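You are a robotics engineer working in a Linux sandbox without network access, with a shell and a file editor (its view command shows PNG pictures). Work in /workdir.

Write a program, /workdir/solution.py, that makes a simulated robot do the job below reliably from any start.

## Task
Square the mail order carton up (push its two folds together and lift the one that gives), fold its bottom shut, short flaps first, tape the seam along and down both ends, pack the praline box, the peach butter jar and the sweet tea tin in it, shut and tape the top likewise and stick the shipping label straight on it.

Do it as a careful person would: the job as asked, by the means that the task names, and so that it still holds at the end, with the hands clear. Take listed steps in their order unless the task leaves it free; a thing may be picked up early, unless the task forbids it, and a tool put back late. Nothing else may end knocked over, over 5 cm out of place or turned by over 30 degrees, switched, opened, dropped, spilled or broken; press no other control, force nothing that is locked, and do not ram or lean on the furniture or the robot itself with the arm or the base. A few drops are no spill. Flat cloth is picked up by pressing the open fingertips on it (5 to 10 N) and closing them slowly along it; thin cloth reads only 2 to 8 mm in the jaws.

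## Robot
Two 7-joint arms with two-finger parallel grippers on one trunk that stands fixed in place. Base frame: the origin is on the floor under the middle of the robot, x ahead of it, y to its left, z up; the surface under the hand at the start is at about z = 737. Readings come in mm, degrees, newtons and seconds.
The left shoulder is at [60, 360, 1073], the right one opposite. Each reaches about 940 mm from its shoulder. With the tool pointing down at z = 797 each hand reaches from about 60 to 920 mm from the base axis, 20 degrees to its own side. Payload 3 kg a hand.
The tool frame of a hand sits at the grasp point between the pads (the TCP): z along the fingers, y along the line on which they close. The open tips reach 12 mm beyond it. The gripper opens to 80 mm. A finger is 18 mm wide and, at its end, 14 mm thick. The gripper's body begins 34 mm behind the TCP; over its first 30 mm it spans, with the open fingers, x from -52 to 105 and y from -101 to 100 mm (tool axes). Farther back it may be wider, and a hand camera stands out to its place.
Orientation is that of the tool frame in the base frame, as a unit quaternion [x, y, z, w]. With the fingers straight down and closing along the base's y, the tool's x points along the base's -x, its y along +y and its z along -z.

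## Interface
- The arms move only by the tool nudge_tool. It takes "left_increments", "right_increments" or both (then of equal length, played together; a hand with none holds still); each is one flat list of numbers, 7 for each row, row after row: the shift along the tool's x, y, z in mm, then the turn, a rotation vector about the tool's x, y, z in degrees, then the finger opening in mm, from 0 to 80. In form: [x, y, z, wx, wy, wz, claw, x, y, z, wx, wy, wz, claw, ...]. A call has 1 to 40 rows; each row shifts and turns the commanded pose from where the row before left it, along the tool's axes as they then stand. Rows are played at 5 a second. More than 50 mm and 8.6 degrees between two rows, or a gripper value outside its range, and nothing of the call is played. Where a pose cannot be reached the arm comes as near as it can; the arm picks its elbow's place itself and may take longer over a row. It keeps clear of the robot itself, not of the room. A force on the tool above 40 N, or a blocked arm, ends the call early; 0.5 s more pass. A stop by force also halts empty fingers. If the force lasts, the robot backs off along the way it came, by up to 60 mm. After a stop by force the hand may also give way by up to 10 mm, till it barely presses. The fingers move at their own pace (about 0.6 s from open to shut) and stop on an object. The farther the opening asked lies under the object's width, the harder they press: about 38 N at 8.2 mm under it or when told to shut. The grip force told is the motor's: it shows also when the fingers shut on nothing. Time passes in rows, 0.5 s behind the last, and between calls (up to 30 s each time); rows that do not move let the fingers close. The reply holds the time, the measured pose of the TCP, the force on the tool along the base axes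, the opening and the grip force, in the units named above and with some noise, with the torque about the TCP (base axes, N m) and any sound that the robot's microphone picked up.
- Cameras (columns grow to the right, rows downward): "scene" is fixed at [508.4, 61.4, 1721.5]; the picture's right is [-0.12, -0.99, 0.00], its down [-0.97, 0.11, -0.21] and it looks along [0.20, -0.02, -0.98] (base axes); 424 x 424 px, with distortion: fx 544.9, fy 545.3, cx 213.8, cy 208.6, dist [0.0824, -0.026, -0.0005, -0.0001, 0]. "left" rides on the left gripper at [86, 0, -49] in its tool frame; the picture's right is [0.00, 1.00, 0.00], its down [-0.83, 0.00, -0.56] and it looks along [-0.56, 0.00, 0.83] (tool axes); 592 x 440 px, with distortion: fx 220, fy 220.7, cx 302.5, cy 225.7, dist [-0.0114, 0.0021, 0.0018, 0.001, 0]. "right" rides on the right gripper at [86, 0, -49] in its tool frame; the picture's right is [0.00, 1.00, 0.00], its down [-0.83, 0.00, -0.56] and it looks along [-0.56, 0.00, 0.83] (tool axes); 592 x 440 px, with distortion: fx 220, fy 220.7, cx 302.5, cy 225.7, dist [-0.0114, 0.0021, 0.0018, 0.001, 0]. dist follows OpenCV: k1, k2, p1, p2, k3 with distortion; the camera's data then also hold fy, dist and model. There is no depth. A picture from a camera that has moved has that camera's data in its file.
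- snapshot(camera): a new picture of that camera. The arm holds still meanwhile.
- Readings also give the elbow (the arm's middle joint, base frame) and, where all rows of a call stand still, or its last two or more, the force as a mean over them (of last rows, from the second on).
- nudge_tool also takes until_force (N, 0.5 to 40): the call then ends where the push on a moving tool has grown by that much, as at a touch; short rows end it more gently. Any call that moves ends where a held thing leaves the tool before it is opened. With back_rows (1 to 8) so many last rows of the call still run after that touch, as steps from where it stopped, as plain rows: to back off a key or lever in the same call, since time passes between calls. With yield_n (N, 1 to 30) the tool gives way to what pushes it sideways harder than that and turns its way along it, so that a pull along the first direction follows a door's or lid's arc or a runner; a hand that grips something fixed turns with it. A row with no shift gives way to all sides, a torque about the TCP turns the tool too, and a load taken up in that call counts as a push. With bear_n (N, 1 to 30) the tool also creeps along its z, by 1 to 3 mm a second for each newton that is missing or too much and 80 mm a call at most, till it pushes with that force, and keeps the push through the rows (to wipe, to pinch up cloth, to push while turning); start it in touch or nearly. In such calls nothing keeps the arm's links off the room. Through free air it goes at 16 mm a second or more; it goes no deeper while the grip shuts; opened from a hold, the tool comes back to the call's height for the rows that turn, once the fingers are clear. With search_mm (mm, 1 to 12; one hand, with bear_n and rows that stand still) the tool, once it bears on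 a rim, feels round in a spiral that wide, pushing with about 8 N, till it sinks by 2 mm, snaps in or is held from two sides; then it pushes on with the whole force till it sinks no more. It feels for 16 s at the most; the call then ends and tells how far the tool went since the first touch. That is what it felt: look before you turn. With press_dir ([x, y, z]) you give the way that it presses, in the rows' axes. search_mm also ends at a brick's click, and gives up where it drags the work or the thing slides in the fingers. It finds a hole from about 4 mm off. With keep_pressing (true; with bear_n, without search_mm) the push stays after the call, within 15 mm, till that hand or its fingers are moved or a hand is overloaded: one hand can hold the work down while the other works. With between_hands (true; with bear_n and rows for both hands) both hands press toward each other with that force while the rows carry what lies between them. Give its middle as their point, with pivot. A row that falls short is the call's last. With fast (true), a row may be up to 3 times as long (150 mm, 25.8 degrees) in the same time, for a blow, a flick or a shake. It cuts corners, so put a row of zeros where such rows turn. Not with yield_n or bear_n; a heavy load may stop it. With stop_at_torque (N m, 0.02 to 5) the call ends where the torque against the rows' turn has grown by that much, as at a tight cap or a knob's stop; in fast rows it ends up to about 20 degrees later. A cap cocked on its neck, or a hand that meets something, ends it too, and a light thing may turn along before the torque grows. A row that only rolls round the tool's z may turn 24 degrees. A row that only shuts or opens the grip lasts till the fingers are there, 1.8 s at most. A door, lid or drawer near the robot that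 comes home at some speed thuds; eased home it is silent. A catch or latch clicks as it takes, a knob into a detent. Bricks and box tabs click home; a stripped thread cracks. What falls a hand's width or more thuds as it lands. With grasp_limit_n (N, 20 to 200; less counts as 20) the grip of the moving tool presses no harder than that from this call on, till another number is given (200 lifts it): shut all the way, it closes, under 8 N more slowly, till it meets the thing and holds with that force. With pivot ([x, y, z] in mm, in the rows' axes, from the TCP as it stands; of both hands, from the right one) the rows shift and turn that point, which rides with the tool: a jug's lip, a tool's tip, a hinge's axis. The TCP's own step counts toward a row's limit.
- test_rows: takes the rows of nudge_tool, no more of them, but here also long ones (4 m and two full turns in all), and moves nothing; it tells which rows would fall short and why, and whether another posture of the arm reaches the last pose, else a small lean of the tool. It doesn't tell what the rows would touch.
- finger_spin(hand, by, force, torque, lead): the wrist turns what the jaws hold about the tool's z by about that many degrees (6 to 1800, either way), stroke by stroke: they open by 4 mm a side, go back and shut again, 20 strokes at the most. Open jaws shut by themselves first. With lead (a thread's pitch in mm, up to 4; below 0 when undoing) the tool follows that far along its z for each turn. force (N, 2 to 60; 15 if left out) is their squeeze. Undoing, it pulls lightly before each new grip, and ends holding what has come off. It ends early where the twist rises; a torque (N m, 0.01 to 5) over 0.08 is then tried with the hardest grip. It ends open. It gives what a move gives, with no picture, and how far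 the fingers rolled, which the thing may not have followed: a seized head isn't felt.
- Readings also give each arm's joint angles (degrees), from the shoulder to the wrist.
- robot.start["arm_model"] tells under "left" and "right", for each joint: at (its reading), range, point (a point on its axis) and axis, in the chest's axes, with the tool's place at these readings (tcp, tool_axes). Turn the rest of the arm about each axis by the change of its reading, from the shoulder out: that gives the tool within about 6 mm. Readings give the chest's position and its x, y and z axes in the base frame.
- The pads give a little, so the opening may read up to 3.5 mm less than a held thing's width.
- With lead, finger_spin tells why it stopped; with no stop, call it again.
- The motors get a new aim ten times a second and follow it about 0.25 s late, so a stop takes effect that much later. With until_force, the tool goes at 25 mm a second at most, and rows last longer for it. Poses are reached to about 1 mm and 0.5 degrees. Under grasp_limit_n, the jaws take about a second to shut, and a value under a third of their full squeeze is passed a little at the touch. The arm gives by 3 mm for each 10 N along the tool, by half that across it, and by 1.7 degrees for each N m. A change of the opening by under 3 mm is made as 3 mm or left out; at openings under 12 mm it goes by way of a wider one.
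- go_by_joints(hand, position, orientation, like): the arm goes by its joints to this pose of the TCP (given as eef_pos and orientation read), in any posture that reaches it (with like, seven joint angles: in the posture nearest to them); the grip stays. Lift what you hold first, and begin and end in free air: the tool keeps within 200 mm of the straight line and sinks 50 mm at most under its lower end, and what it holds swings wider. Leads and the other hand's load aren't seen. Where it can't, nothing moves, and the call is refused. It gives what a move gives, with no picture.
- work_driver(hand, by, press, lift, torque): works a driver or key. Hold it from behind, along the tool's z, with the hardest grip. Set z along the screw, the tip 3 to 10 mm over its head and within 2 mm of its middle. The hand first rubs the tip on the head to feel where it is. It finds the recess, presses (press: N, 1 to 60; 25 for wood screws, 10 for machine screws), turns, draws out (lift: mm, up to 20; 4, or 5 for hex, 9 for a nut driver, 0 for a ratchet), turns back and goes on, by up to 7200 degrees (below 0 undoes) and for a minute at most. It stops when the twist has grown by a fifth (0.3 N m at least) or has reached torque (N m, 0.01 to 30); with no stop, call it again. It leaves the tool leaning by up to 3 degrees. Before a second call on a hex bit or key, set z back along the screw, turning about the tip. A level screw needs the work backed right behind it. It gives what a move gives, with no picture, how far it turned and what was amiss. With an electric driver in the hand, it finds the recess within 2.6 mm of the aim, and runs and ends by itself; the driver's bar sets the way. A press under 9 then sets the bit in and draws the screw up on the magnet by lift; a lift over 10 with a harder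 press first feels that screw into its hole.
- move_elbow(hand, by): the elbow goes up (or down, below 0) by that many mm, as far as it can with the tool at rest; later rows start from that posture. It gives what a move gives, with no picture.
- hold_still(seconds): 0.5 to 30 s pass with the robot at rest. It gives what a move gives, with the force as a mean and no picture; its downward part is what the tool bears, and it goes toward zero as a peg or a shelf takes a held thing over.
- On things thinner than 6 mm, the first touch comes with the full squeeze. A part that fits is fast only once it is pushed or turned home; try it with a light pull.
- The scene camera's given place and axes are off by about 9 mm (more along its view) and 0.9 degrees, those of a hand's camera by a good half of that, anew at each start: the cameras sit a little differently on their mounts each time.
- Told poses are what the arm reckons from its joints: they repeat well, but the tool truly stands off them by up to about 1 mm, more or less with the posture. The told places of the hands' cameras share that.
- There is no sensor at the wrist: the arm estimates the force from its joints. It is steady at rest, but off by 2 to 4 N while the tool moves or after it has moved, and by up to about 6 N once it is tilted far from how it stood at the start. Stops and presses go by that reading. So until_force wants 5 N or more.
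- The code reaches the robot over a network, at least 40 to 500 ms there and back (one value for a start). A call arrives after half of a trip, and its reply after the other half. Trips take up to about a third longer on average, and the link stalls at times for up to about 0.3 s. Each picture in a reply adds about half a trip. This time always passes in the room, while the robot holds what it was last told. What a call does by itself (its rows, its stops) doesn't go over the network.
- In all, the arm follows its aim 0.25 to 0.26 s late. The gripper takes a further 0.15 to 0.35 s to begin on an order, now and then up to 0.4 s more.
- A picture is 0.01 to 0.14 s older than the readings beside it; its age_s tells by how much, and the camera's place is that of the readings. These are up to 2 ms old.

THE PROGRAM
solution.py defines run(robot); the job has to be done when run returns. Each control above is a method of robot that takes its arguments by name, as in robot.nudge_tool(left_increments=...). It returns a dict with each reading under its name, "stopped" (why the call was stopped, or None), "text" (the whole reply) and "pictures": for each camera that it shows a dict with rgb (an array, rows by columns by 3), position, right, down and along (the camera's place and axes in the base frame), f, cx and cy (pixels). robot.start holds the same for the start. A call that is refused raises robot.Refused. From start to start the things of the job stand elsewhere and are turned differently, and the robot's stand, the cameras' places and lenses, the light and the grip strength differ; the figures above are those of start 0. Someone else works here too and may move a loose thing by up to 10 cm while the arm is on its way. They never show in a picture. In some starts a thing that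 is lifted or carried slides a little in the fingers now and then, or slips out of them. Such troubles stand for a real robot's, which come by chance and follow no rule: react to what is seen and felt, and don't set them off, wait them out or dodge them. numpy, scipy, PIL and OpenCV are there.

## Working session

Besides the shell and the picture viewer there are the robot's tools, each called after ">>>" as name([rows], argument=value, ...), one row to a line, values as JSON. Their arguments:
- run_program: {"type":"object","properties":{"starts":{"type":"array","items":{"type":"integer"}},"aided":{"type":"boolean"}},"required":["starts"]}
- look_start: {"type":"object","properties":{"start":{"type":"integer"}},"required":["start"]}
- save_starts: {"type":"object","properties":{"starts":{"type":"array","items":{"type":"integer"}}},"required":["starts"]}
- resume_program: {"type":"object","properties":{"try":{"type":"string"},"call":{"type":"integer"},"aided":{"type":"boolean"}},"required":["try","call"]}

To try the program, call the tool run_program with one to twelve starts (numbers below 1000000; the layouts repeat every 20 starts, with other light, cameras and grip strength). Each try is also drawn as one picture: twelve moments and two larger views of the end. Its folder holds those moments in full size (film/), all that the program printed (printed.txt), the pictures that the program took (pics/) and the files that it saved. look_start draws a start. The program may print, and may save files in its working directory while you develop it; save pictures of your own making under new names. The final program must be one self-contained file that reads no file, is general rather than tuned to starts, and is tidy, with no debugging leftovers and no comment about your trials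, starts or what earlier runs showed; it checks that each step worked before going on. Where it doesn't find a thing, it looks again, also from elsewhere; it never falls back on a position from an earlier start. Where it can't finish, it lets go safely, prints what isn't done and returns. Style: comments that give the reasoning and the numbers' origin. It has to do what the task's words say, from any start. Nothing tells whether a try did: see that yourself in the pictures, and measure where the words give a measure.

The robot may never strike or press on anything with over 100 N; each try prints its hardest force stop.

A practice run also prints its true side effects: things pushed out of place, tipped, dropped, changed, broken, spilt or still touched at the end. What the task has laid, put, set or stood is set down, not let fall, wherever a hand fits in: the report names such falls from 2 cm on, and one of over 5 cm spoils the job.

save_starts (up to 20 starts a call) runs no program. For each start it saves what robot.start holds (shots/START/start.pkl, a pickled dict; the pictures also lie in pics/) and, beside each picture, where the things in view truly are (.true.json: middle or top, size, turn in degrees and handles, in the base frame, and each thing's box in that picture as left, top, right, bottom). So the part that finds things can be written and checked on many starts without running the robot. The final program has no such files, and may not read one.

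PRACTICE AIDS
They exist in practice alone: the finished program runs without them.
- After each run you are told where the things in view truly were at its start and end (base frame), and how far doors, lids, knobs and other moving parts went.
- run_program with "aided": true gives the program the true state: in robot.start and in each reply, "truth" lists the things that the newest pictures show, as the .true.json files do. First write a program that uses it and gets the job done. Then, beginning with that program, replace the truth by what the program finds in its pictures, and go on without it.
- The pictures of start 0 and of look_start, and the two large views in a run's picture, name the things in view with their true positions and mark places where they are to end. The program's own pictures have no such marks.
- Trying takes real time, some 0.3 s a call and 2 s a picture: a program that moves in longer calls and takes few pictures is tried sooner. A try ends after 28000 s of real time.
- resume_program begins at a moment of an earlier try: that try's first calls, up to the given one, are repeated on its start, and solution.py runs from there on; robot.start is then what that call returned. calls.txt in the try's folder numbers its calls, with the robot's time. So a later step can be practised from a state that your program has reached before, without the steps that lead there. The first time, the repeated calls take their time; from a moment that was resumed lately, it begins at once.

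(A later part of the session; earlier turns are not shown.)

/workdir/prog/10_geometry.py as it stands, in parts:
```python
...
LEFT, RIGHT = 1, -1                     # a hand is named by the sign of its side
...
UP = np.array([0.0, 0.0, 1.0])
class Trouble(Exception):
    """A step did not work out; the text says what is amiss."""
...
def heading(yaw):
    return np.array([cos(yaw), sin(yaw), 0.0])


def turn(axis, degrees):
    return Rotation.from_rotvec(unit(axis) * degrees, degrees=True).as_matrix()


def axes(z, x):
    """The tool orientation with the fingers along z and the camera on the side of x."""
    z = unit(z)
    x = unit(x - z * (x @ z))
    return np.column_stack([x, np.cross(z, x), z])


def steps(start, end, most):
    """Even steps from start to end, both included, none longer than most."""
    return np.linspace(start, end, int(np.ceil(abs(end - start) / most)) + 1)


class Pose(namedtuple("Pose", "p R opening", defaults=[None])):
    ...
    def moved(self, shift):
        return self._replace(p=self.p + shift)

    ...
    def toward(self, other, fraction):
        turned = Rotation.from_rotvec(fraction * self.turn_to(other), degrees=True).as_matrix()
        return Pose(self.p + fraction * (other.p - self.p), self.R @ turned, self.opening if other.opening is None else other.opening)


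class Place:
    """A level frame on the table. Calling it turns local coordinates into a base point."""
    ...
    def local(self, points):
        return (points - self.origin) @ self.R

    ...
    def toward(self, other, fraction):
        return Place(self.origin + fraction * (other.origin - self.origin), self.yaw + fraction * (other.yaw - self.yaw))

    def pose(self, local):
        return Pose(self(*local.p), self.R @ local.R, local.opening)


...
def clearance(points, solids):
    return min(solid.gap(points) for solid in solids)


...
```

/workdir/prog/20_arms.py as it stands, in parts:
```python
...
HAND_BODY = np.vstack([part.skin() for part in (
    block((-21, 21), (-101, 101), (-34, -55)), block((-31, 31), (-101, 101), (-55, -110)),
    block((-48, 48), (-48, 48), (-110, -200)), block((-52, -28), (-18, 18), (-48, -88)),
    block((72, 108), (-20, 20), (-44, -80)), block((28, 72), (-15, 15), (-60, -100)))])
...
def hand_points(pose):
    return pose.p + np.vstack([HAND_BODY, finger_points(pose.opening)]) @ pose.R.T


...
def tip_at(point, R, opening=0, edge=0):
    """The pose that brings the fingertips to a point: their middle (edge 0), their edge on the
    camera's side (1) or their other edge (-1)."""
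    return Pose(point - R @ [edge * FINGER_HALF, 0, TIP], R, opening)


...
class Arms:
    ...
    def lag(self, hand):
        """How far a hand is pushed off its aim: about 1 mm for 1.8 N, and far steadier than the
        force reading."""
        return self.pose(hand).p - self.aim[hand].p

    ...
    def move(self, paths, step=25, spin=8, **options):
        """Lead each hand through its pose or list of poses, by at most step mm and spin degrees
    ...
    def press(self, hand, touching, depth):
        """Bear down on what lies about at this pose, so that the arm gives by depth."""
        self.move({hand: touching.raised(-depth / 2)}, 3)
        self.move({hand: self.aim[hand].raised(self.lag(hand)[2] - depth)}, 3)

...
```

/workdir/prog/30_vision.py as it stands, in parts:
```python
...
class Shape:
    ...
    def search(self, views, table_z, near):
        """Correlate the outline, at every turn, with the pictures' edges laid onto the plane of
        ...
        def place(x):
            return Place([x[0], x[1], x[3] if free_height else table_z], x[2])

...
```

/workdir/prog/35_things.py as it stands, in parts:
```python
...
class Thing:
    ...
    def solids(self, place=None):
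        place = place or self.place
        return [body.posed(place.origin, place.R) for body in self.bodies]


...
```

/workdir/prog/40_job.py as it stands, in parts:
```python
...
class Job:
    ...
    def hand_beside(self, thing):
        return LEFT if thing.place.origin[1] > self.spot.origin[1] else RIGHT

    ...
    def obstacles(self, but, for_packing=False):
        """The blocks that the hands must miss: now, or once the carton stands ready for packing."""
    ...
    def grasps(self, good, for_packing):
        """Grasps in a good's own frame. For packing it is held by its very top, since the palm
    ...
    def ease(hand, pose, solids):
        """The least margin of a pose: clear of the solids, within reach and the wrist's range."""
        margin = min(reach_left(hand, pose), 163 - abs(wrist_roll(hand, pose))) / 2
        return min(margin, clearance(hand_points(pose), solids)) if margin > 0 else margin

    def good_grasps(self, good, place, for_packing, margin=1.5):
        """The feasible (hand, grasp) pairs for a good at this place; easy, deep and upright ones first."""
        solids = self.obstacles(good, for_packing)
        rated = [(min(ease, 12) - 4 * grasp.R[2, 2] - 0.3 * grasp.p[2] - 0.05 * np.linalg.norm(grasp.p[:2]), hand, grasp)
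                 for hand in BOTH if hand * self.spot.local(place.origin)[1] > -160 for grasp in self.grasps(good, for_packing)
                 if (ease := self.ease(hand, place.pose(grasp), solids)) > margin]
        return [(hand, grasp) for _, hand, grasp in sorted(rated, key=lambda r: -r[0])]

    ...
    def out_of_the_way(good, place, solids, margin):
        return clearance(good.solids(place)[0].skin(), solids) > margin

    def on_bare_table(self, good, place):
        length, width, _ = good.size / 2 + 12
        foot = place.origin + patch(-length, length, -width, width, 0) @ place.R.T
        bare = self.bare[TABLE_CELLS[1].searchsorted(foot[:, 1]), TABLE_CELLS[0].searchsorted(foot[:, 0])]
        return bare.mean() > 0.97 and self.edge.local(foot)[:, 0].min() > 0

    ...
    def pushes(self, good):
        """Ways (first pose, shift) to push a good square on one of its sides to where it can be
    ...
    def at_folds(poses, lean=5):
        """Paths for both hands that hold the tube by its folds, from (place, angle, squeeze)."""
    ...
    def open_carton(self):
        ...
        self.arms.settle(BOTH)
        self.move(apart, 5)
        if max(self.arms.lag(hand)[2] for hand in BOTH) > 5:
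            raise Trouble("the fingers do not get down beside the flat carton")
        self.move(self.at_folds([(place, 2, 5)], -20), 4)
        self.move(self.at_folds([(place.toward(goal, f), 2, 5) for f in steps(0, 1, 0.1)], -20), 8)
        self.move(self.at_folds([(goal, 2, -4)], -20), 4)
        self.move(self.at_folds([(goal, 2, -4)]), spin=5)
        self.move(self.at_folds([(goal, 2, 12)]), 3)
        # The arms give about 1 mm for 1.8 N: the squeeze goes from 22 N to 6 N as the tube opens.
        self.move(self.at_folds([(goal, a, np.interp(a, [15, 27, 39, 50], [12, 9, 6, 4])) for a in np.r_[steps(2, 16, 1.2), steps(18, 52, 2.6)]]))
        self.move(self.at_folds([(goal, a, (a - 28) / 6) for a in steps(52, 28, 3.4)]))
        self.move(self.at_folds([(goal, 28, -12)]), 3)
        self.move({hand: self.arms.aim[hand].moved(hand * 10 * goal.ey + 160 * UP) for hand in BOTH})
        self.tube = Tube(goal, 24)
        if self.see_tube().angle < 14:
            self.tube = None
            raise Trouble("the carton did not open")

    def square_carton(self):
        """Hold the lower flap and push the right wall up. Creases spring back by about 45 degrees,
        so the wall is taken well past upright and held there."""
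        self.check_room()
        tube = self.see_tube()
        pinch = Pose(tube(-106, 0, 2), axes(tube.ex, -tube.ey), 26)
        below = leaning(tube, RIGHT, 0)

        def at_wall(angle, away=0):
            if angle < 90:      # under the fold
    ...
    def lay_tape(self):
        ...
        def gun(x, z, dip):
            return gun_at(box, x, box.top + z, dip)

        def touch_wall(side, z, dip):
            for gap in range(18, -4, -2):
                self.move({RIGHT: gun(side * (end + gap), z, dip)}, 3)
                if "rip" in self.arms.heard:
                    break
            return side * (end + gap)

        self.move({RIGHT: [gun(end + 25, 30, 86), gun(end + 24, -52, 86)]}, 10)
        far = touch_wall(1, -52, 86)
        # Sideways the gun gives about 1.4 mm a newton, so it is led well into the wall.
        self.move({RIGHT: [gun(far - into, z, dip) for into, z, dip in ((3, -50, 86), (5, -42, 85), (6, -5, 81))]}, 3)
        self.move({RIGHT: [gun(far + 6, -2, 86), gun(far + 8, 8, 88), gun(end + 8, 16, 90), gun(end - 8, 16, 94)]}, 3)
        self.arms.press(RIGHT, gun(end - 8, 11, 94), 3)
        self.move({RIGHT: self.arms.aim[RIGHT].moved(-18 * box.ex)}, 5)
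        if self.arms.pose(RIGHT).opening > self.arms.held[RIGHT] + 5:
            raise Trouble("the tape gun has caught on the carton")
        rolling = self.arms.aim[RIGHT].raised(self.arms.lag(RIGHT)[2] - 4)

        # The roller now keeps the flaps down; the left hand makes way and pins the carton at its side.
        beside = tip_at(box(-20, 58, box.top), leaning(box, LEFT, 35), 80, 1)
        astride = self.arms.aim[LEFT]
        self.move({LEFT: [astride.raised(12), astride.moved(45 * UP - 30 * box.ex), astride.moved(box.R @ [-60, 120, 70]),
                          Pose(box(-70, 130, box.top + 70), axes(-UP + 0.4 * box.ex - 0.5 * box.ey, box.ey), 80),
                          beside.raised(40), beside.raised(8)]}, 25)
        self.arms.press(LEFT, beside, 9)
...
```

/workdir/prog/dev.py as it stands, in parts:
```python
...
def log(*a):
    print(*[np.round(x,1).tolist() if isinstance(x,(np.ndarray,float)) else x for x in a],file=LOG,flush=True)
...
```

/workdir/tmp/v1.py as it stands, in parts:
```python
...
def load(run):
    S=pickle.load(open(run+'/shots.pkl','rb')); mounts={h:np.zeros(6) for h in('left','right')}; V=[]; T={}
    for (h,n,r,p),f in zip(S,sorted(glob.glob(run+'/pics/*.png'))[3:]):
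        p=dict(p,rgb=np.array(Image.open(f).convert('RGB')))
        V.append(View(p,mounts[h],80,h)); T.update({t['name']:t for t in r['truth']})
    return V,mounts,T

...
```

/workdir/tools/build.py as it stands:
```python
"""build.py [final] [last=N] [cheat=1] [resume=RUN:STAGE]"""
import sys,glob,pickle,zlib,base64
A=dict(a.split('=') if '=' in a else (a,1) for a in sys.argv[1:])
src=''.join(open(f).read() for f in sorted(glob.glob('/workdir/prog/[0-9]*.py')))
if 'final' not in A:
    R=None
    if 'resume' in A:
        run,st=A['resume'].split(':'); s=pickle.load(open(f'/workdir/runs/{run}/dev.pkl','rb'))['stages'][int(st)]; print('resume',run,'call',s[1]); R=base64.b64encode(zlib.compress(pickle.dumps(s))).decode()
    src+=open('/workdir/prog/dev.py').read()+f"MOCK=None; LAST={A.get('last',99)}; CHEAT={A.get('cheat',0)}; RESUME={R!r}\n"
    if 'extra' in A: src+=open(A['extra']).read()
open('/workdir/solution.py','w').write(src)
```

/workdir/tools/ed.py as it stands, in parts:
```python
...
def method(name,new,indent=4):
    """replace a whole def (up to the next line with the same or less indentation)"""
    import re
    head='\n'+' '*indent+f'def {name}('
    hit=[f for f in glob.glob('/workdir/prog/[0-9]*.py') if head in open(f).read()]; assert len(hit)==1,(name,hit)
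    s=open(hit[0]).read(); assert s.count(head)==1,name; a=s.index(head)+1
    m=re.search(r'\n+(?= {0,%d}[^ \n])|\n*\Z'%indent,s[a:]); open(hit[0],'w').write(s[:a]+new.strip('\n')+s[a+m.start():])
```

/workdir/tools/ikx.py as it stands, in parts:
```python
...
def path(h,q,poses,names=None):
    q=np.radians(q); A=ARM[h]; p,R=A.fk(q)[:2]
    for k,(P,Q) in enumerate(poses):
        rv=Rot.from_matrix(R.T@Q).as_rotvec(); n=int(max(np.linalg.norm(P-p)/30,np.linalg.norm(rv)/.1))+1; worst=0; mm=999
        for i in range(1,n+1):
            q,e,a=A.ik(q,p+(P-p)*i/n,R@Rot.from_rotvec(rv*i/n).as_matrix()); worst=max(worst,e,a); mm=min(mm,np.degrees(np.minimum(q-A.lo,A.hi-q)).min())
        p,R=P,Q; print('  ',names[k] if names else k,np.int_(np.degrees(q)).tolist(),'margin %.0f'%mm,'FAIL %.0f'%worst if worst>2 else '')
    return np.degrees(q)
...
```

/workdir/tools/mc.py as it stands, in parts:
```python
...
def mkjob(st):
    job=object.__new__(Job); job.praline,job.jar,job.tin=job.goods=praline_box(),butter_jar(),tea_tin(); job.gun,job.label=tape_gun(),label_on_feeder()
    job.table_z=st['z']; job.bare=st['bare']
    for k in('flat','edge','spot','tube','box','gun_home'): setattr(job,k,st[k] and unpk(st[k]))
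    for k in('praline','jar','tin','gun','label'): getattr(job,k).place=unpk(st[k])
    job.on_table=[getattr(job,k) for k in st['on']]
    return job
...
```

```bash
cd /workdir && grep -E "^#1(7[2-9]|8[0-9]) " runs/066_start137/log.txt | cut -c1-85,125-190 | head -20; python - <<'E'
import sys; sys.path.insert(0,'tools'); from ed import *
sub('''        self.move(self.at_folds([(goal, 2, 12)]), 3)
        # The arms give about 1 mm for 1.8 N: the squeeze goes from 22 N to 6 N as the tube opens.
        self.move(self.at_folds([(goal, a, np.interp(a, [15, 27, 39, 50], [12, 9, 6, 4])) for a in np.r_[steps(2, 16, 1.2), steps(18, 52, 2.6)]]))
''','''        self.lift_fold(goal)
''')
sub('''    def square_carton(self):
''','''    def lift_fold(self, place):
        """Lead the right fold up its arc. The arms give 1 mm for 1.8 N, so the squeeze falls from
        22 N to 7 N as the tube opens. If the carton comes up flat instead, its folds are 12 mm
        too far apart at 31 degrees; it is then laid back and squeezed harder."""
        def arc(angles):
            return self.at_folds([(place, a, np.interp(a, [15, 27, 39, 50], [squeeze, 9, 6, 4])) for a in angles])

        for squeeze in (12, 15, 18):
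            self.move(arc([2]), 3)
            self.move(arc(np.r_[steps(2, 16, 1.2), steps(18, 31, 2.6)]))
            if (self.arms.lag(LEFT) - self.arms.lag(RIGHT)) @ place.ey < 22:
                self.move(arc(steps(31, 52, 2.6)))
                return
            self.move(arc(steps(31, 2, 3)))
        raise Trouble("the carton stays flat")

    def square_carton(self):
''')
sub('''        self.arms.press(RIGHT, gun(end - 8, 11, 94), 3)
''','''        unloaded = max(0, self.arms.lag(RIGHT)[2])
        self.arms.press(RIGHT, gun(end - 8, 11, 94), unloaded + 3)
''')
sub("self.arms.lag(RIGHT)[2] - 4)","self.arms.lag(RIGHT)[2] - unloaded - 4)")
E
python tools/build.py last=3 resume=066_start136:2
```

```text
#173 travel:1116 nu t357 l[0,-1,10]F[0,-2,18]w50 r[-1,0,0]F[0,1,-1]w44 w90 b[90 90 90
#174 take:1129 nu t360 l[0,-1,10]F[0,-2,18]w50 r[-2,0,0]F[0,3,0]w44 w90 b[90 90 90 90
#175 take:1130 ho t361 l[0,-1,10]F[0,-2,19]w50 r[-2,0,0]F[0,3,0]w44 w90 b[90 90 90 90
#177 take:1129 nu t364 l[0,-1,10]F[0,-2,18]w50 r[0,0,0]F[0,2,-1]w44 w90 b[90 90 90 90
#178 take:1130 ho t365 l[0,-1,10]F[0,-2,18]w50 r[-1,0,0]F[0,2,-1]w44 w90 b[90 90 90 9
#180 take:1135 nu t369 l[0,-1,10]F[0,-2,18]w50 r[0,-1,1]F[0,3,-1]w44 w90 b[90 90 90 9
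#181 take:1135 nu t370 l[0,-1,10]F[0,-2,18]w50 r[0,0,0]F[1,2,0]w22 w90 b[90 90 90 90]
#182 take_gun:1603 nu t372 l[0,-1,10]F[0,-2,18]w50 r[-1,-1,0]F[-1,2,-6]w22 w90 b[90 97 
#183 take_gun:1605 nu t381 l[0,-1,10]F[0,-2,19]w50 r[0,-2,3]F[-6,4,-2]w22 w90 b[90 90 
#184 take_gun:1605 nu t382 l[0,-1,10]F[-1,-2,19]w50 r[0,-2,3]F[-6,3,-3]w22 w90 b[90 97 
#185 take_gun:1606 nu t384 l[0,-1,10]F[-1,-2,19]w50 r[-1,-2,3]F[-6,3,-2]w22 w90 b[90 -7 
#186 take_gun:1607 ho t385 l[0,-1,10]F[-1,-1,19]w50 r[-1,-2,3]F[-6,3,-2]w22 w90 b[90 -7 
#188 lay_tape:1649 nu t388 l[0,-1,10]F[-1,-2,19]w50 r[0,-1,3]F[-5,3,-2]w22 w90 b[90 97 
#189 lay_tape:1650 nu t389 l[0,-1,10]F[-1,-2,19]w50 r[0,-1,3]F[-3,2,-3]w22 w90 b[90 97 
resume 066_start136 call 60
```

```bash
cd /workdir && for d in runs/06[256]_*; do grep -A1 "take_gun.* ho " $d/log.txt | grep -o "lay_tape.*" | sed 's/.* r\[[-0-9]*,[-0-9]*,\([-0-9]*\)\].*/\1/'; done | sort -n | uniq -c | tr '\n' ' '; for d in runs/06[256]_*; do grep "take_gun:[0-9]* ho " $d/log.txt | sed 's/.* r\[[-0-9]*,[-0-9]*,\([-0-9]*\)\].*/\1/'; done | sort -n | uniq -c | tr '\n' ' '; python - <<'E'
import sys; sys.path.insert(0,'tools'); from ed import *
sub('''        unloaded = max(0, self.arms.lag(RIGHT)[2])
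''','')
sub('''        far = touch_wall(1, -52, 86)
''','''        unloaded = max(0, self.arms.lag(RIGHT)[2])      # a long carry may end some mm off its aim
        far = touch_wall(1, -52, 86)
''')
E
python tools/build.py last=3 resume=066_start136:2
```

```text
      2 -3       8 -2      21 -1      24 0      12 1       4 2       1 3 resume 066_start136 call 60
```

>>> resume_program(try="066_start136", call=60, aided=true)

```text
start 136: the program ran to its end; ended at 202 s after 42 calls; force stops 0; side effects: mo carton front bottom is still touched; picture: runs/067_start136/film.png
truly, at the start (base frame, mm): mail order carton middle [703.0, -125.0, 736.0], turned -77.0 degrees; praline box middle [720.0, 155.0, 754.0], turned -20.0 degrees; mail order carton inside top [659.0, -135.0, 807.0], turned -77.0 degrees; peach butter jar middle [678.0, -417.0, 767.0], turned -68.0 degrees; sweet tea tin middle [720.0, 44.0, 767.0], turned -114.0 degrees; shipping label middle [912.0, 72.0, 809.0], turned -64.0 degrees; mail order carton back bottom flap middle [649.0, -281.0, 745.0], turned to 0.0 degrees (shut 90.0, open 0.0); mail order carton front bottom flap middle [619.0, -144.0, 736.0], turned to 0.0 degrees (shut 90.0, open 0.0); mail order carton back wall middle [733.0, -262.0, 745.0], turned to 178.0 degrees (shut 90.0, open 0.0); mail order carton left bottom flap middle [616.0, -114.0, 742.0], turned to 0.0 degrees (shut 90.0, open 0.0); mail order carton left wall middle [696.0, -96.0, 742.0], turned to 2.0 degrees (shut 90.0, open 0.0); mail order carton back top flap middle [818.0, -243.0, 745.0], turned to 0.0 degrees (shut 90.0, open 0.0); red tape gun middle [734.0, -556.0, 763.0], turned -5.0 degrees; mail order carton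 front top flap middle [787.0, -107.0, 736.0], turned to 0.0 degrees (shut 90.0, open 0.0); mail order carton left top flap middle [777.0, -78.0, 742.0], turned to 0.0 degrees (shut 90.0, open 0.0)
truly, at the end (base frame, mm): mail order carton middle [679.0, -77.0, 736.0], turned -96.0 degrees; praline box middle [720.0, 155.0, 754.0], turned -20.0 degrees; mail order carton inside top [635.0, -72.0, 808.0], turned -96.0 degrees; peach butter jar middle [619.0, -478.0, 767.0], turned -68.0 degrees; sweet tea tin middle [783.0, 213.0, 767.0], turned -114.0 degrees; shipping label middle [912.0, 72.0, 809.0], turned -64.0 degrees; mail order carton front bottom flap middle [593.0, -68.0, 737.0], turned to -0.3 degrees (shut 90.0, open 0.0); mail order carton left bottom flap middle [607.0, 34.0, 809.0], turned to 0.0 degrees (shut 90.0, open 0.0); mail order carton right bottom flap middle [587.0, -169.0, 809.0], turned to -0.0 degrees (shut 90.0, open 0.0); mail order carton back bottom flap middle [594.0, -66.0, 880.0], turned to 0.0 degrees (shut 90.0, open 0.0); mail order carton left wall middle [689.0, 26.0, 808.0], turned to 90.9 degrees (shut 90.0, open 0.0); mail order carton right wall middle [669.0, -177.0, 808.0], turned to 90.9 degrees (shut 90.0, open 0.0); mail order carton back wall middle [680.0, -74.0, 880.0], turned to 89.1 degrees (shut 90.0, open 0.0); mail order carton front top flap middle [765.0, -85.0, 736.0], turned to 0.2 degrees (shut 90.0, open 0.0); mail order carton left top flap middle [771.0, 17.0, 808.0], turned to 0.0 degrees (shut 90.0, open 0.0); mail order carton right top flap middle [751.0, -185.0, 808.0], turned to -0.0 degrees (shut 90.0, open 0.0)
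truly, parts that move: mail order carton back bottom flap turns from 90 (shut) to 0 (open) degrees: 0 at the start, 0 to 0 on the way, 0 at the end; mail order carton front bottom flap turns from 90 (shut) to 0 (open) degrees: 0 at the start, -0.3 to 0.1 on the way, -0.3 at the end; mail order carton back wall turns from 90 (shut) to 0 (open) degrees: 178 at the start, 45 to 178 on the way, 89.1 at the end; mail order carton left bottom flap turns from 90 (shut) to 0 (open) degrees: 0 at the start, 0 to 0 on the way, 0 at the end; mail order carton left wall turns from 90 (shut) to 0 (open) degrees: 2 at the start, 2 to 135 on the way, 90.9 at the end; mail order carton back top flap turns from 90 (shut) to 0 (open) degrees: 0 at the start, 0 to 0 on the way, 0 at the end; mail order carton front top flap turns from 90 (shut) to 0 (open) degrees: 0 at the start, 0 to 0.2 on the way, 0.2 at the end; mail order carton left top flap turns from 90 (shut) to 0 (open) degrees: 0 at the start, 0 to 0 on the way, 0 at the end
```

```bash
cd /workdir && grep "lift_fold" runs/067_start136/log.txt | cut -c1-130
```

```text
#72 lift_fold:1343 nu t124 l[4,12,1]F[0,23,4]w26 r[0,-11,1]F[-4,-23,0]w25 w2 b[0 -0 0 0] t[0 -0 0 ?] in[637,-73,807] y-96 
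#73 lift_fold:1344 nu t129 l[3,8,0]F[2,16,2]w26 r[1,-7,4]F[-3,-14,5]w26 w32 b[0 -0 0 0] t[0 -0 ? 0] in[637,-74,807] y-96 
#74 lift_fold:1346 nu t132 l[1,3,0]F[0,8,0]w26 r[1,-3,3]F[-1,-5,5]w26 w54 b[0 -0 0 0] t[0 -0 ? 0] in[635,-76,808] y-96 
```

```bash
cd /workdir && python - <<'E'
import glob,re
O=[]
for d in sorted(glob.glob('runs/0[56]*')):
    try: L=[l for l in open(d+'/log.txt') if l[0]=='#' and 'open_carton' in l]
    except: continue
    for a,b in zip(L,L[1:]):
        m=re.search(r'l\[(-?\d+),(-?\d+),(-?\d+)\]F\[.*?\]w(\d+) r\[(-?\d+),(-?\d+),(-?\d+)\]',a)
        if m and int(m[2])-int(m[6])>19 and 'stopped' not in a: O.append((('stopped' in b), int(m[3]),int(m[7]),int(m[2])-int(m[6]),d[5:]))
print([o for o in O if o[0]])
from collections import Counter
print(sorted(Counter((o[1],o[2]) for o in O if not o[0]).items()))
E
```

```text
[(True, 3, -43, 40, '052_start0'), (True, 0, -12, 41, '052_start2'), (True, 1, -1, 22, '059_start88'), (True, 1, 0, 22, '062_start102'), (True, 0, -3, 23, '066_start136')]
[((-2, 1), 2), ((-1, -1), 3), ((-1, 0), 7), ((-1, 1), 5), ((0, -1), 8), ((0, 0), 38), ((0, 1), 7), ((0, 2), 1), ((1, -12), 1), ((1, -1), 3), ((1, 0), 8), ((1, 1), 3)]
```

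```bash
cd /workdir && cat > tmp/x.py <<'E'
_cr=Job.check_room
def cr(self):
    self.bare=cv2.morphologyEx(np.uint8(self.bare),cv2.MORPH_CLOSE,np.ones((23,23))); _cr(self)
Job.check_room=cr
E
python tools/build.py last=12 resume=065_start127:112 extra=tmp/x.py
```

```text
resume 065_start127 call 282
```

>>> resume_program(try="065_start127", call=282, aided=true)

```text
start 127: the program ran to its end; ended at 679 s after 75 calls; force stops 0; side effects: none; picture: runs/068_start127/film.png
truly, at the start (base frame, mm): mail order carton middle [677.0, 137.0, 744.0], turned -83.0 degrees; praline box middle [666.0, 416.0, 762.0], turned 90.0 degrees; mail order carton inside top [633.0, 132.0, 815.0], turned -83.0 degrees; peach butter jar middle [632.0, -191.0, 775.0], turned -73.0 degrees; sweet tea tin middle [574.0, 354.0, 775.0], turned 162.0 degrees; shipping label middle [762.0, 354.0, 817.0], turned -83.0 degrees; mail order carton back bottom flap middle [609.0, -12.0, 752.0], turned to 0.0 degrees (shut 90.0, open 0.0); mail order carton right bottom flap middle [616.0, -42.0, 746.0], turned to -0.0 degrees (shut 90.0, open 0.0); mail order carton back wall middle [694.0, -2.0, 752.0], turned to 178.0 degrees (shut 90.0, open 0.0); mail order carton front bottom flap middle [592.0, 127.0, 744.0], turned to 0.0 degrees (shut 90.0, open 0.0); mail order carton right wall middle [698.0, -32.0, 746.0], turned to 2.0 degrees (shut 90.0, open 0.0); mail order carton left bottom flap middle [592.0, 157.0, 750.0], turned to 0.0 degrees (shut 90.0, open 0.0); mail order carton left wall middle [674.0, 167.0, 750.0], turned to 2.0 degrees (shut 90.0, open 0.0); mail order carton back top flap middle [780.0, 9.0, 752.0], turned to 0.0 degrees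 (shut 90.0, open 0.0); mail order carton right top flap middle [780.0, -22.0, 746.0], turned to -0.0 degrees (shut 90.0, open 0.0); label feeder middle [793.0, 358.0, 779.0], turned -83.0 degrees
truly, at the end (base frame, mm): mail order carton middle [608.0, -40.0, 794.0], turned 174.0 degrees; praline box middle [682.0, 350.0, 762.0], turned 89.0 degrees; peach butter jar middle [687.0, -358.0, 775.0], turned -73.0 degrees; sweet tea tin middle [574.0, 354.0, 775.0], turned 162.0 degrees; shipping label middle [762.0, 354.0, 817.0], turned -83.0 degrees; mail order carton front top flap middle [604.0, -73.0, 860.0], turned to -65.7 degrees (shut 90.0, open 0.0); mail order carton back top flap middle [626.0, 135.0, 860.0], turned to -65.1 degrees (shut 90.0, open 0.0); mail order carton right top flap middle [485.0, 45.0, 862.0], turned to -54.8 degrees (shut 90.0, open 0.0); mail order carton back wall middle [622.0, 103.0, 794.0], turned to 90.2 degrees (shut 90.0, open 0.0); mail order carton left top flap middle [716.0, 21.0, 877.0], turned to -0.1 degrees (shut 90.0, open 0.0); mail order carton right wall middle [514.0, 42.0, 794.0], turned to 89.8 degrees (shut 90.0, open 0.0); mail order carton front bottom flap middle [611.0, -5.0, 744.0], turned to 90.1 degrees (shut 90.0, open 0.0); mail order carton back bottom flap middle [619.0, 67.0, 744.0], turned to 90.1 degrees (shut 90.0, open 0.0); mail order carton right bottom flap middle [549.0, 38.0, 747.0], turned to 89.8 degrees (shut 90.0, open 0.0); mail order carton left wall middle [716.0, 21.0, 794.0], turned to 89.8 degrees (shut 90.0, open 0.0); label feeder middle [793.0, 358.0, 779.0], turned -83.0 degrees
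truly, parts that move: mail order carton back bottom flap turns from 90 (shut) to 0 (open) degrees: 0 at the start, -2.3 to 90.3 on the way, 90.1 at the end; mail order carton right bottom flap turns from 90 (shut) to 0 (open) degrees: -0 at the start, -0 to 100.6 on the way, 89.8 at the end; mail order carton back wall turns from 90 (shut) to 0 (open) degrees: 178 at the start, 45 to 178 on the way, 90.2 at the end; mail order carton front bottom flap turns from 90 (shut) to 0 (open) degrees: 0 at the start, -1.2 to 90.3 on the way, 90.1 at the end; mail order carton right wall turns from 90 (shut) to 0 (open) degrees: 2 at the start, 2 to 135 on the way, 89.8 at the end; mail order carton left bottom flap turns from 90 (shut) to 0 (open) degrees: 0 at the start, 0 to 100.4 on the way, 89.8 at the end; mail order carton left wall turns from 90 (shut) to 0 (open) degrees: 2 at the start, 2 to 135 on the way, 89.8 at the end; mail order carton back top flap turns from 90 (shut) to 0 (open) degrees: 0 at the start, -114.5 to 2.8 on the way, -65.1 at the end
Trying to pack the goods: the praline box is out of reach.
Trying to pack the goods: the praline box cannot be got out of the way.
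Trying to pack the goods: the praline box cannot be got out of the way.
Trying to pack the goods: the praline box cannot be got out of the way.
```

```bash
cd /workdir && export OMP_NUM_THREADS=1 && grep -c can_fetch runs/068_start127/log.txt; cat > tmp/pd.py <<'E'
import sys; sys.path.insert(0,'/workdir/tools')
from mc import *
S=pickle.load(open(f'/workdir/runs/065_start127/dev.pkl','rb'))['stages']
job=mkjob(S[112][2]); job.bare=cv2.morphologyEx(np.uint8(job.bare),cv2.MORPH_CLOSE,np.ones((23,23))); good=job.praline
print(good.place.origin,good.place.yaw,len(list(job.pushes(good))))
good.place=Place([682,350,job.table_z],89)
print({t.name:np.round(job.spot.local(t.place.origin)[:2]).tolist() for t in job.on_table})
self=job; hand, solids, place = self.hand_beside(good), self.obstacles(good), good.place
for side in range(4):
      way = heading(place.yaw + 90 * side); row=[]
      for distance in range(30,160,20):
            goal = Place(place.origin + distance * way, place.yaw)
            a=self.on_bare_table(good, goal); b=bool(self.good_grasps(good, goal, False, 5)); c=all(self.out_of_the_way(good, place.toward(goal, f), solids, 0) for f in (0.5, 1))
            best=-99
            for (spun, opening), lean, tilt in itertools.product(((0, 20), (180, 20), (0, 0), (180, 0), (90, 0), (270, 0)),(0, 15, 30), (0, 15, -15)):
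                R = turn(way, tilt) @ turn(np.cross(UP, way), lean) @ axes(-UP, turn(UP, spun) @ way)
                above = tip_at(place(0, 0, 26), R, opening)
                points = hand_points(above) - place.origin
                low = points[:, 2] < good.size[2] + 3
                start = above.moved(-(good.size[side % 2] / 2 + (points[low] @ way).max() + 6) * way)
                if not low[:len(HAND_BODY)].any(): best=max(best,min(self.ease(hand, start.moved(f * distance * way), solids) for f in (0, 0.5, 1)))
            row.append(f'{int(a)}{int(b)}{int(c)}:{best:.0f}')
      print('  way',np.round(way,1)[:2],row)
print([round(self.ease(1,place.pose(g),solids)) for g in self.grasps(good,False)])
E
python tmp/pd.py
```

```text
0
[681.8 350.8 741.6] 89.09198350262058 0
{'praline box': [30.0, 317.0], 'peach butter jar': [73.0, -389.0], 'sweet tea tin': [-80.0, 318.0], 'tape gun': [161.0, -265.0], 'shipping label': [109.0, 325.0]}
  way [0. 1.] ['101:9', '111:9', '111:9', '111:9', '111:9', '111:9', '111:9']
  way [-1.  0.] ['101:-5', '101:-5', '100:-5', '110:-5', '110:-5', '100:-16', '000:-21']
  way [-0. -1.] ['111:13', '111:13', '111:12', '111:12', '111:13', '111:13', '110:5']
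  way [ 1. -0.] ['000:10', '000:-3', '000:-5', '000:-12', '000:-28', '000:-23', '000:-23']
[-5, -9, -18, -18, -5, -5, -7, -9, -14, -18, -5, -5, -5, -10, -18, -18, -7, -6, -9, -9, -9, -18, -5, -2, -5, -11, -18, -13, -9, -7, -10, -11, -9, -18, -18, -5, -7, -5, -10, -18, -18, -7, -9, -6, -9, -18, -14, -5, -5, -5, -11, -13, -18, -9, -10, -7, -9, -18, -9, -5, -5, -2]
```

```bash
cd /workdir && export OMP_NUM_THREADS=1 && cat >> tmp/pd.py <<'E'
way=heading(place.yaw); side=0
R = axes(-UP, way); start = tip_at(place(0, 0, 26) - (good.size[side % 2] / 2 + 20) * way, R, 20); points = hand_points(start)
print(points[:,2].min()-job.table_z,clearance(points[:len(HAND_BODY)], good.solids(place)),[self.ease(hand, start.moved(f * 50 * way), solids) for f in (0,.5,1)],clearance(points, good.solids(place)))
for side in (0,2):
  way=heading(place.yaw+90*side)
  for (spun, opening), lean, tilt in itertools.product(((0, 20), (180, 20), (0, 0), (180, 0), (90, 0), (270, 0)),(0, 10,20, 30), (0, 15, -15)):
    R = turn(way, tilt) @ turn(np.cross(UP, way), lean) @ axes(-UP, turn(UP, spun) @ way)
    start = tip_at(place(0, 0, 26) - (good.size[side % 2] / 2 + 20) * way, R, opening); points = hand_points(start)
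    e=min(self.ease(hand, start.moved(f * 50 * way), solids) for f in (0,.5,1))
    if e>2: print(side,spun,lean,tilt,round(e),round(clearance(points, good.solids(place)),1))
E
python tmp/pd.py | tail -n +8
```

```text
26.0 32.0 [np.float64(-3.0), np.float64(-4.0), np.float64(-5.0)] 10.711538461538417
0 270 0 -15 14 1.6
0 270 10 -15 9 -1.6
0 270 20 -15 2 -4.7
0 270 30 -15 2 -14.8
2 90 0 0 2 2.3
2 90 0 15 13 1.6
2 90 10 15 13 -1.6
2 90 20 15 9 -4.7
2 90 30 15 7 -14.8
2 270 0 0 2 2.3
```

```bash
cd /workdir && export OMP_NUM_THREADS=1 && python - <<'E'
import sys; sys.path.insert(0,'tools'); from ed import *
method('pushes','''
    def pushes(self, good):
        """Ways (first pose, shift) to push a good square on one of its sides to where it can be
        gripped, the shortest first. With the fingertips 26 mm above the table the goods slide
        rather than tip. The hand may lean, to keep off the good's neighbours."""
        hand, solids, place = self.hand_beside(good), self.obstacles(good), good.place
        for distance, side in itertools.product(range(30, 160, 20), range(4)):
            way = heading(place.yaw + 90 * side)
            goal = Place(place.origin + distance * way, place.yaw)
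            if not (self.on_bare_table(good, goal) and self.good_grasps(good, goal, False, 5)
                    and all(self.out_of_the_way(good, place.toward(goal, f), solids, 0) for f in (0.5, 1))):
                continue
            for spun, lean, tilt in itertools.product((0, 180, 90, 270), (0, 15, 30), (0, 15, -15)):
                R = turn(way, tilt) @ turn(np.cross(UP, way), lean) @ axes(-UP, turn(UP, spun) @ way)
                inside = tip_at(place(0, 0, 26), R, 0 if spun % 180 else 20)
                fingers = hand_points(inside)[len(HAND_BODY):] - place.origin
                start = inside.moved(-(good.size[side % 2] / 2 + (fingers[fingers[:, 2] < good.size[2]] @ way).max() + 6) * way)
                if (clearance(start.p + HAND_BODY @ R.T, good.solids()) > 3 and hand_points(start)[:, 2].min() > self.table_z + 10
                        and all(self.ease(hand, start.moved(f * distance * way), solids) > 2 for f in (0, 0.5, 1))):
                    yield start, (distance + 6) * way
''')
E
python tools/mc.py 8 | head -1; python tools/build.py last=12 resume=065_start127:112 extra=tmp/x.py
```

```text
[((12, 0, 'alone'), 1), ((12, 0, 'aside'), 53), ((12, 0, 'none'), 26), ((12, 0, 'pack'), 116), ((12, 0, 'push'), 12), ((12, 2, 'aside'), 19), ((12, 2, 'none'), 2), ((12, 2, 'pack'), 187)]
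resume 065_start127 call 282
```

>>> resume_program(try="065_start127", call=282)

```text
start 127: the program ran to its end; ended at 760 s after 120 calls; force stops 0; side effects: none; picture: runs/069_start127/film.png
truly, at the start (base frame, mm): mail order carton middle [677.0, 137.0, 744.0], turned -83.0 degrees; praline box middle [666.0, 416.0, 762.0], turned 90.0 degrees; mail order carton inside top [633.0, 132.0, 815.0], turned -83.0 degrees; peach butter jar middle [632.0, -191.0, 775.0], turned -73.0 degrees; sweet tea tin middle [574.0, 354.0, 775.0], turned 162.0 degrees; shipping label middle [762.0, 354.0, 817.0], turned -83.0 degrees; mail order carton back bottom flap middle [609.0, -12.0, 752.0], turned to 0.0 degrees (shut 90.0, open 0.0); mail order carton right bottom flap middle [616.0, -42.0, 746.0], turned to -0.0 degrees (shut 90.0, open 0.0); mail order carton back wall middle [694.0, -2.0, 752.0], turned to 178.0 degrees (shut 90.0, open 0.0); mail order carton front bottom flap middle [592.0, 127.0, 744.0], turned to 0.0 degrees (shut 90.0, open 0.0); mail order carton right wall middle [698.0, -32.0, 746.0], turned to 2.0 degrees (shut 90.0, open 0.0); mail order carton left bottom flap middle [592.0, 157.0, 750.0], turned to 0.0 degrees (shut 90.0, open 0.0); mail order carton left wall middle [674.0, 167.0, 750.0], turned to 2.0 degrees (shut 90.0, open 0.0); mail order carton back top flap middle [780.0, 9.0, 752.0], turned to 0.0 degrees (shut 90.0, open 0.0); mail order carton right top flap middle [780.0, -22.0, 746.0], turned to -0.0 degrees (shut 90.0, open 0.0); label feeder middle [793.0, 358.0, 779.0], turned -83.0 degrees
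truly, at the end (base frame, mm): mail order carton middle [608.0, -40.0, 794.0], turned 174.0 degrees; praline box middle [644.0, 27.0, 769.0], turned -5.0 degrees; mail order carton inside top [615.0, 31.0, 750.0], turned 174.0 degrees; peach butter jar middle [555.0, 2.0, 782.0], turned -169.0 degrees; sweet tea tin middle [567.0, 71.0, 782.0], turned 174.0 degrees; shipping label middle [762.0, 354.0, 817.0], turned -83.0 degrees; mail order carton front top flap middle [604.0, -73.0, 859.0], turned to -65.8 degrees (shut 90.0, open 0.0); mail order carton back top flap middle [626.0, 135.0, 860.0], turned to -65.2 degrees (shut 90.0, open 0.0); mail order carton right top flap middle [485.0, 45.0, 861.0], turned to -54.8 degrees (shut 90.0, open 0.0); mail order carton left top flap middle [716.0, 21.0, 877.0], turned to -0.1 degrees (shut 90.0, open 0.0); mail order carton back wall middle [622.0, 103.0, 794.0], turned to 90.2 degrees (shut 90.0, open 0.0); mail order carton right wall middle [514.0, 42.0, 794.0], turned to 89.8 degrees (shut 90.0, open 0.0); mail order carton left wall middle [716.0, 21.0, 794.0], turned to 89.8 degrees (shut 90.0, open 0.0); mail order carton front bottom flap middle [612.0, -5.0, 744.0], turned to 90.1 degrees (shut 90.0, open 0.0); mail order carton back bottom flap middle [619.0, 67.0, 744.0], turned to 90.1 degrees (shut 90.0, open 0.0); mail order carton right bottom flap middle [549.0, 38.0, 747.0], turned to 89.8 degrees (shut 90.0, open 0.0)
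truly, parts that move: mail order carton back bottom flap turns from 90 (shut) to 0 (open) degrees: 0 at the start, 0 to 90.1 on the way, 90.1 at the end; mail order carton right bottom flap turns from 90 (shut) to 0 (open) degrees: -0 at the start, -0 to 89.8 on the way, 89.8 at the end; mail order carton back wall turns from 90 (shut) to 0 (open) degrees: 178 at the start, 90.2 to 178 on the way, 90.2 at the end; mail order carton front bottom flap turns from 90 (shut) to 0 (open) degrees: 0 at the start, 0 to 90.1 on the way, 90.1 at the end; mail order carton right wall turns from 90 (shut) to 0 (open) degrees: 2 at the start, 2 to 89.8 on the way, 89.8 at the end; mail order carton left bottom flap turns from 90 (shut) to 0 (open) degrees: 0 at the start, 0 to 89.8 on the way, 89.8 at the end; mail order carton left wall turns from 90 (shut) to 0 (open) degrees: 2 at the start, 2 to 89.8 on the way, 89.8 at the end; mail order carton back top flap turns from 90 (shut) to 0 (open) degrees: 0 at the start, -79.9 to 0 on the way, -65.2 at the end
Trying to pack the goods: the praline box is out of reach.
```

```bash
cd /workdir && grep -n "hist" prog/dev.py | cut -c1-260; sed -n 1,14p tools/inhand.py | cut -c1-220
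```

```text
10:        s.r=robot; s.start=robot.start; s.Refused=robot.Refused; s.n=n; s.truth={}; s.hist=[]; s.job=None; s.last={}; s.npic=0; s.take(robot.start)
49:            s.hist.append((s.n,where,name,{k:v for k,v in r.items() if k!='pictures'}))
133:    pickle.dump(dict(hist=spy.hist,shots=shots,fits=fits,stages=stages,mounts=job.arms.mounts),open('dev.pkl','wb'))
import sys,pickle,numpy as np,glob
from scipy.spatial.transform import Rotation as Ro
np.set_printoptions(precision=1,suppress=True)
for d in sorted(glob.glob(f'/workdir/runs/{sys.argv[1]}_*')):
    H=pickle.load(open(d+'/dev.pkl','rb'))['hist']; o=[]; last=None
    for n,w,name,r in H:
        t=next((t for t in r.get('truth',[]) if 'gun' in t['name']),None)
        if 'right_grip_width' in r and not(18<r['right_grip_width']<26 and r['right_grip_force']>10): last=None; continue
        if t and 'right_eef_pos' in r:
            c=(np.array(t['centre'])-r['right_eef_pos'])@Ro.from_quat(r['right_orientation']).as_matrix()
            if last is None or np.linalg.norm(c-last)>2: o.append(('| ' if last is None else '')+f"{n}:{np.int_(np.round(c)).tolist()}"); last=c
    print(d[-7:],' '.join(o).replace(', ',','),'F',max(r.get('right_grip_force',0) for *_,r in H))
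```

```bash
cd /workdir && cat > tools/moved.py <<'E'
import sys,pickle,numpy as np,glob
n=0
for d in sorted(sum((glob.glob(f'/workdir/runs/{a}_*') for a in sys.argv[1:]),[])):
    D=pickle.load(open(d+'/dev.pkl','rb')); H=D['hist']; st=sorted((v[1],k) for k,v in D['stages'].items() if k<100); last={}; n+=1; grip=-9
    for c,w,name,r in H:
        if any(40<r.get(h+'_grip_width',0)<54 and r[h+'_grip_force']>10 for h in('left','right')): grip=c
        for t in r.get('truth',[]):
            k=t['name']
            if k in('praline box','peach butter jar','sweet tea tin','label feeder'):
                p=np.array(t['centre'])
                if k in last and np.linalg.norm(p-last[k][0])>25 and grip<last[k][1]-1: print(d.split('/')[-1][2:].replace('_start',':'),k.split()[-1],'st',[s for a,s in st if a<c][-1],int(np.linalg.norm(p-last[k][0])),end=' | ')
                last[k]=p,c
print(n)
E
python tools/moved.py 057 059 062 065 066
```

```text
7:62 box st 11 733 | 7:62 jar st 11 772 | 7:62 tin st 11 774 | 7:66 box st 11 712 | 7:66 jar st 11 760 | 7:66 tin st 11 768 | 7:67 tin st 1 95 | 7:73 jar st 9 85 | 7:79 jar st 1 82 | 9:92 box st 1 56 | 9:95 box st 2 85 | 2:113 box st 1 61 | 2:119 tin st 1 51 | 5:121 tin st 12 74 | 5:127 box st 12 67 | 5:129 box st 1 57 | 5:129 box st 16 111 | 5:129 jar st 16 111 | 5:129 tin st 16 110 | 6:136 box st 16 85 | 6:136 jar st 16 85 | 6:136 tin st 16 85 | 6:139 box st 1 74 | 54
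```

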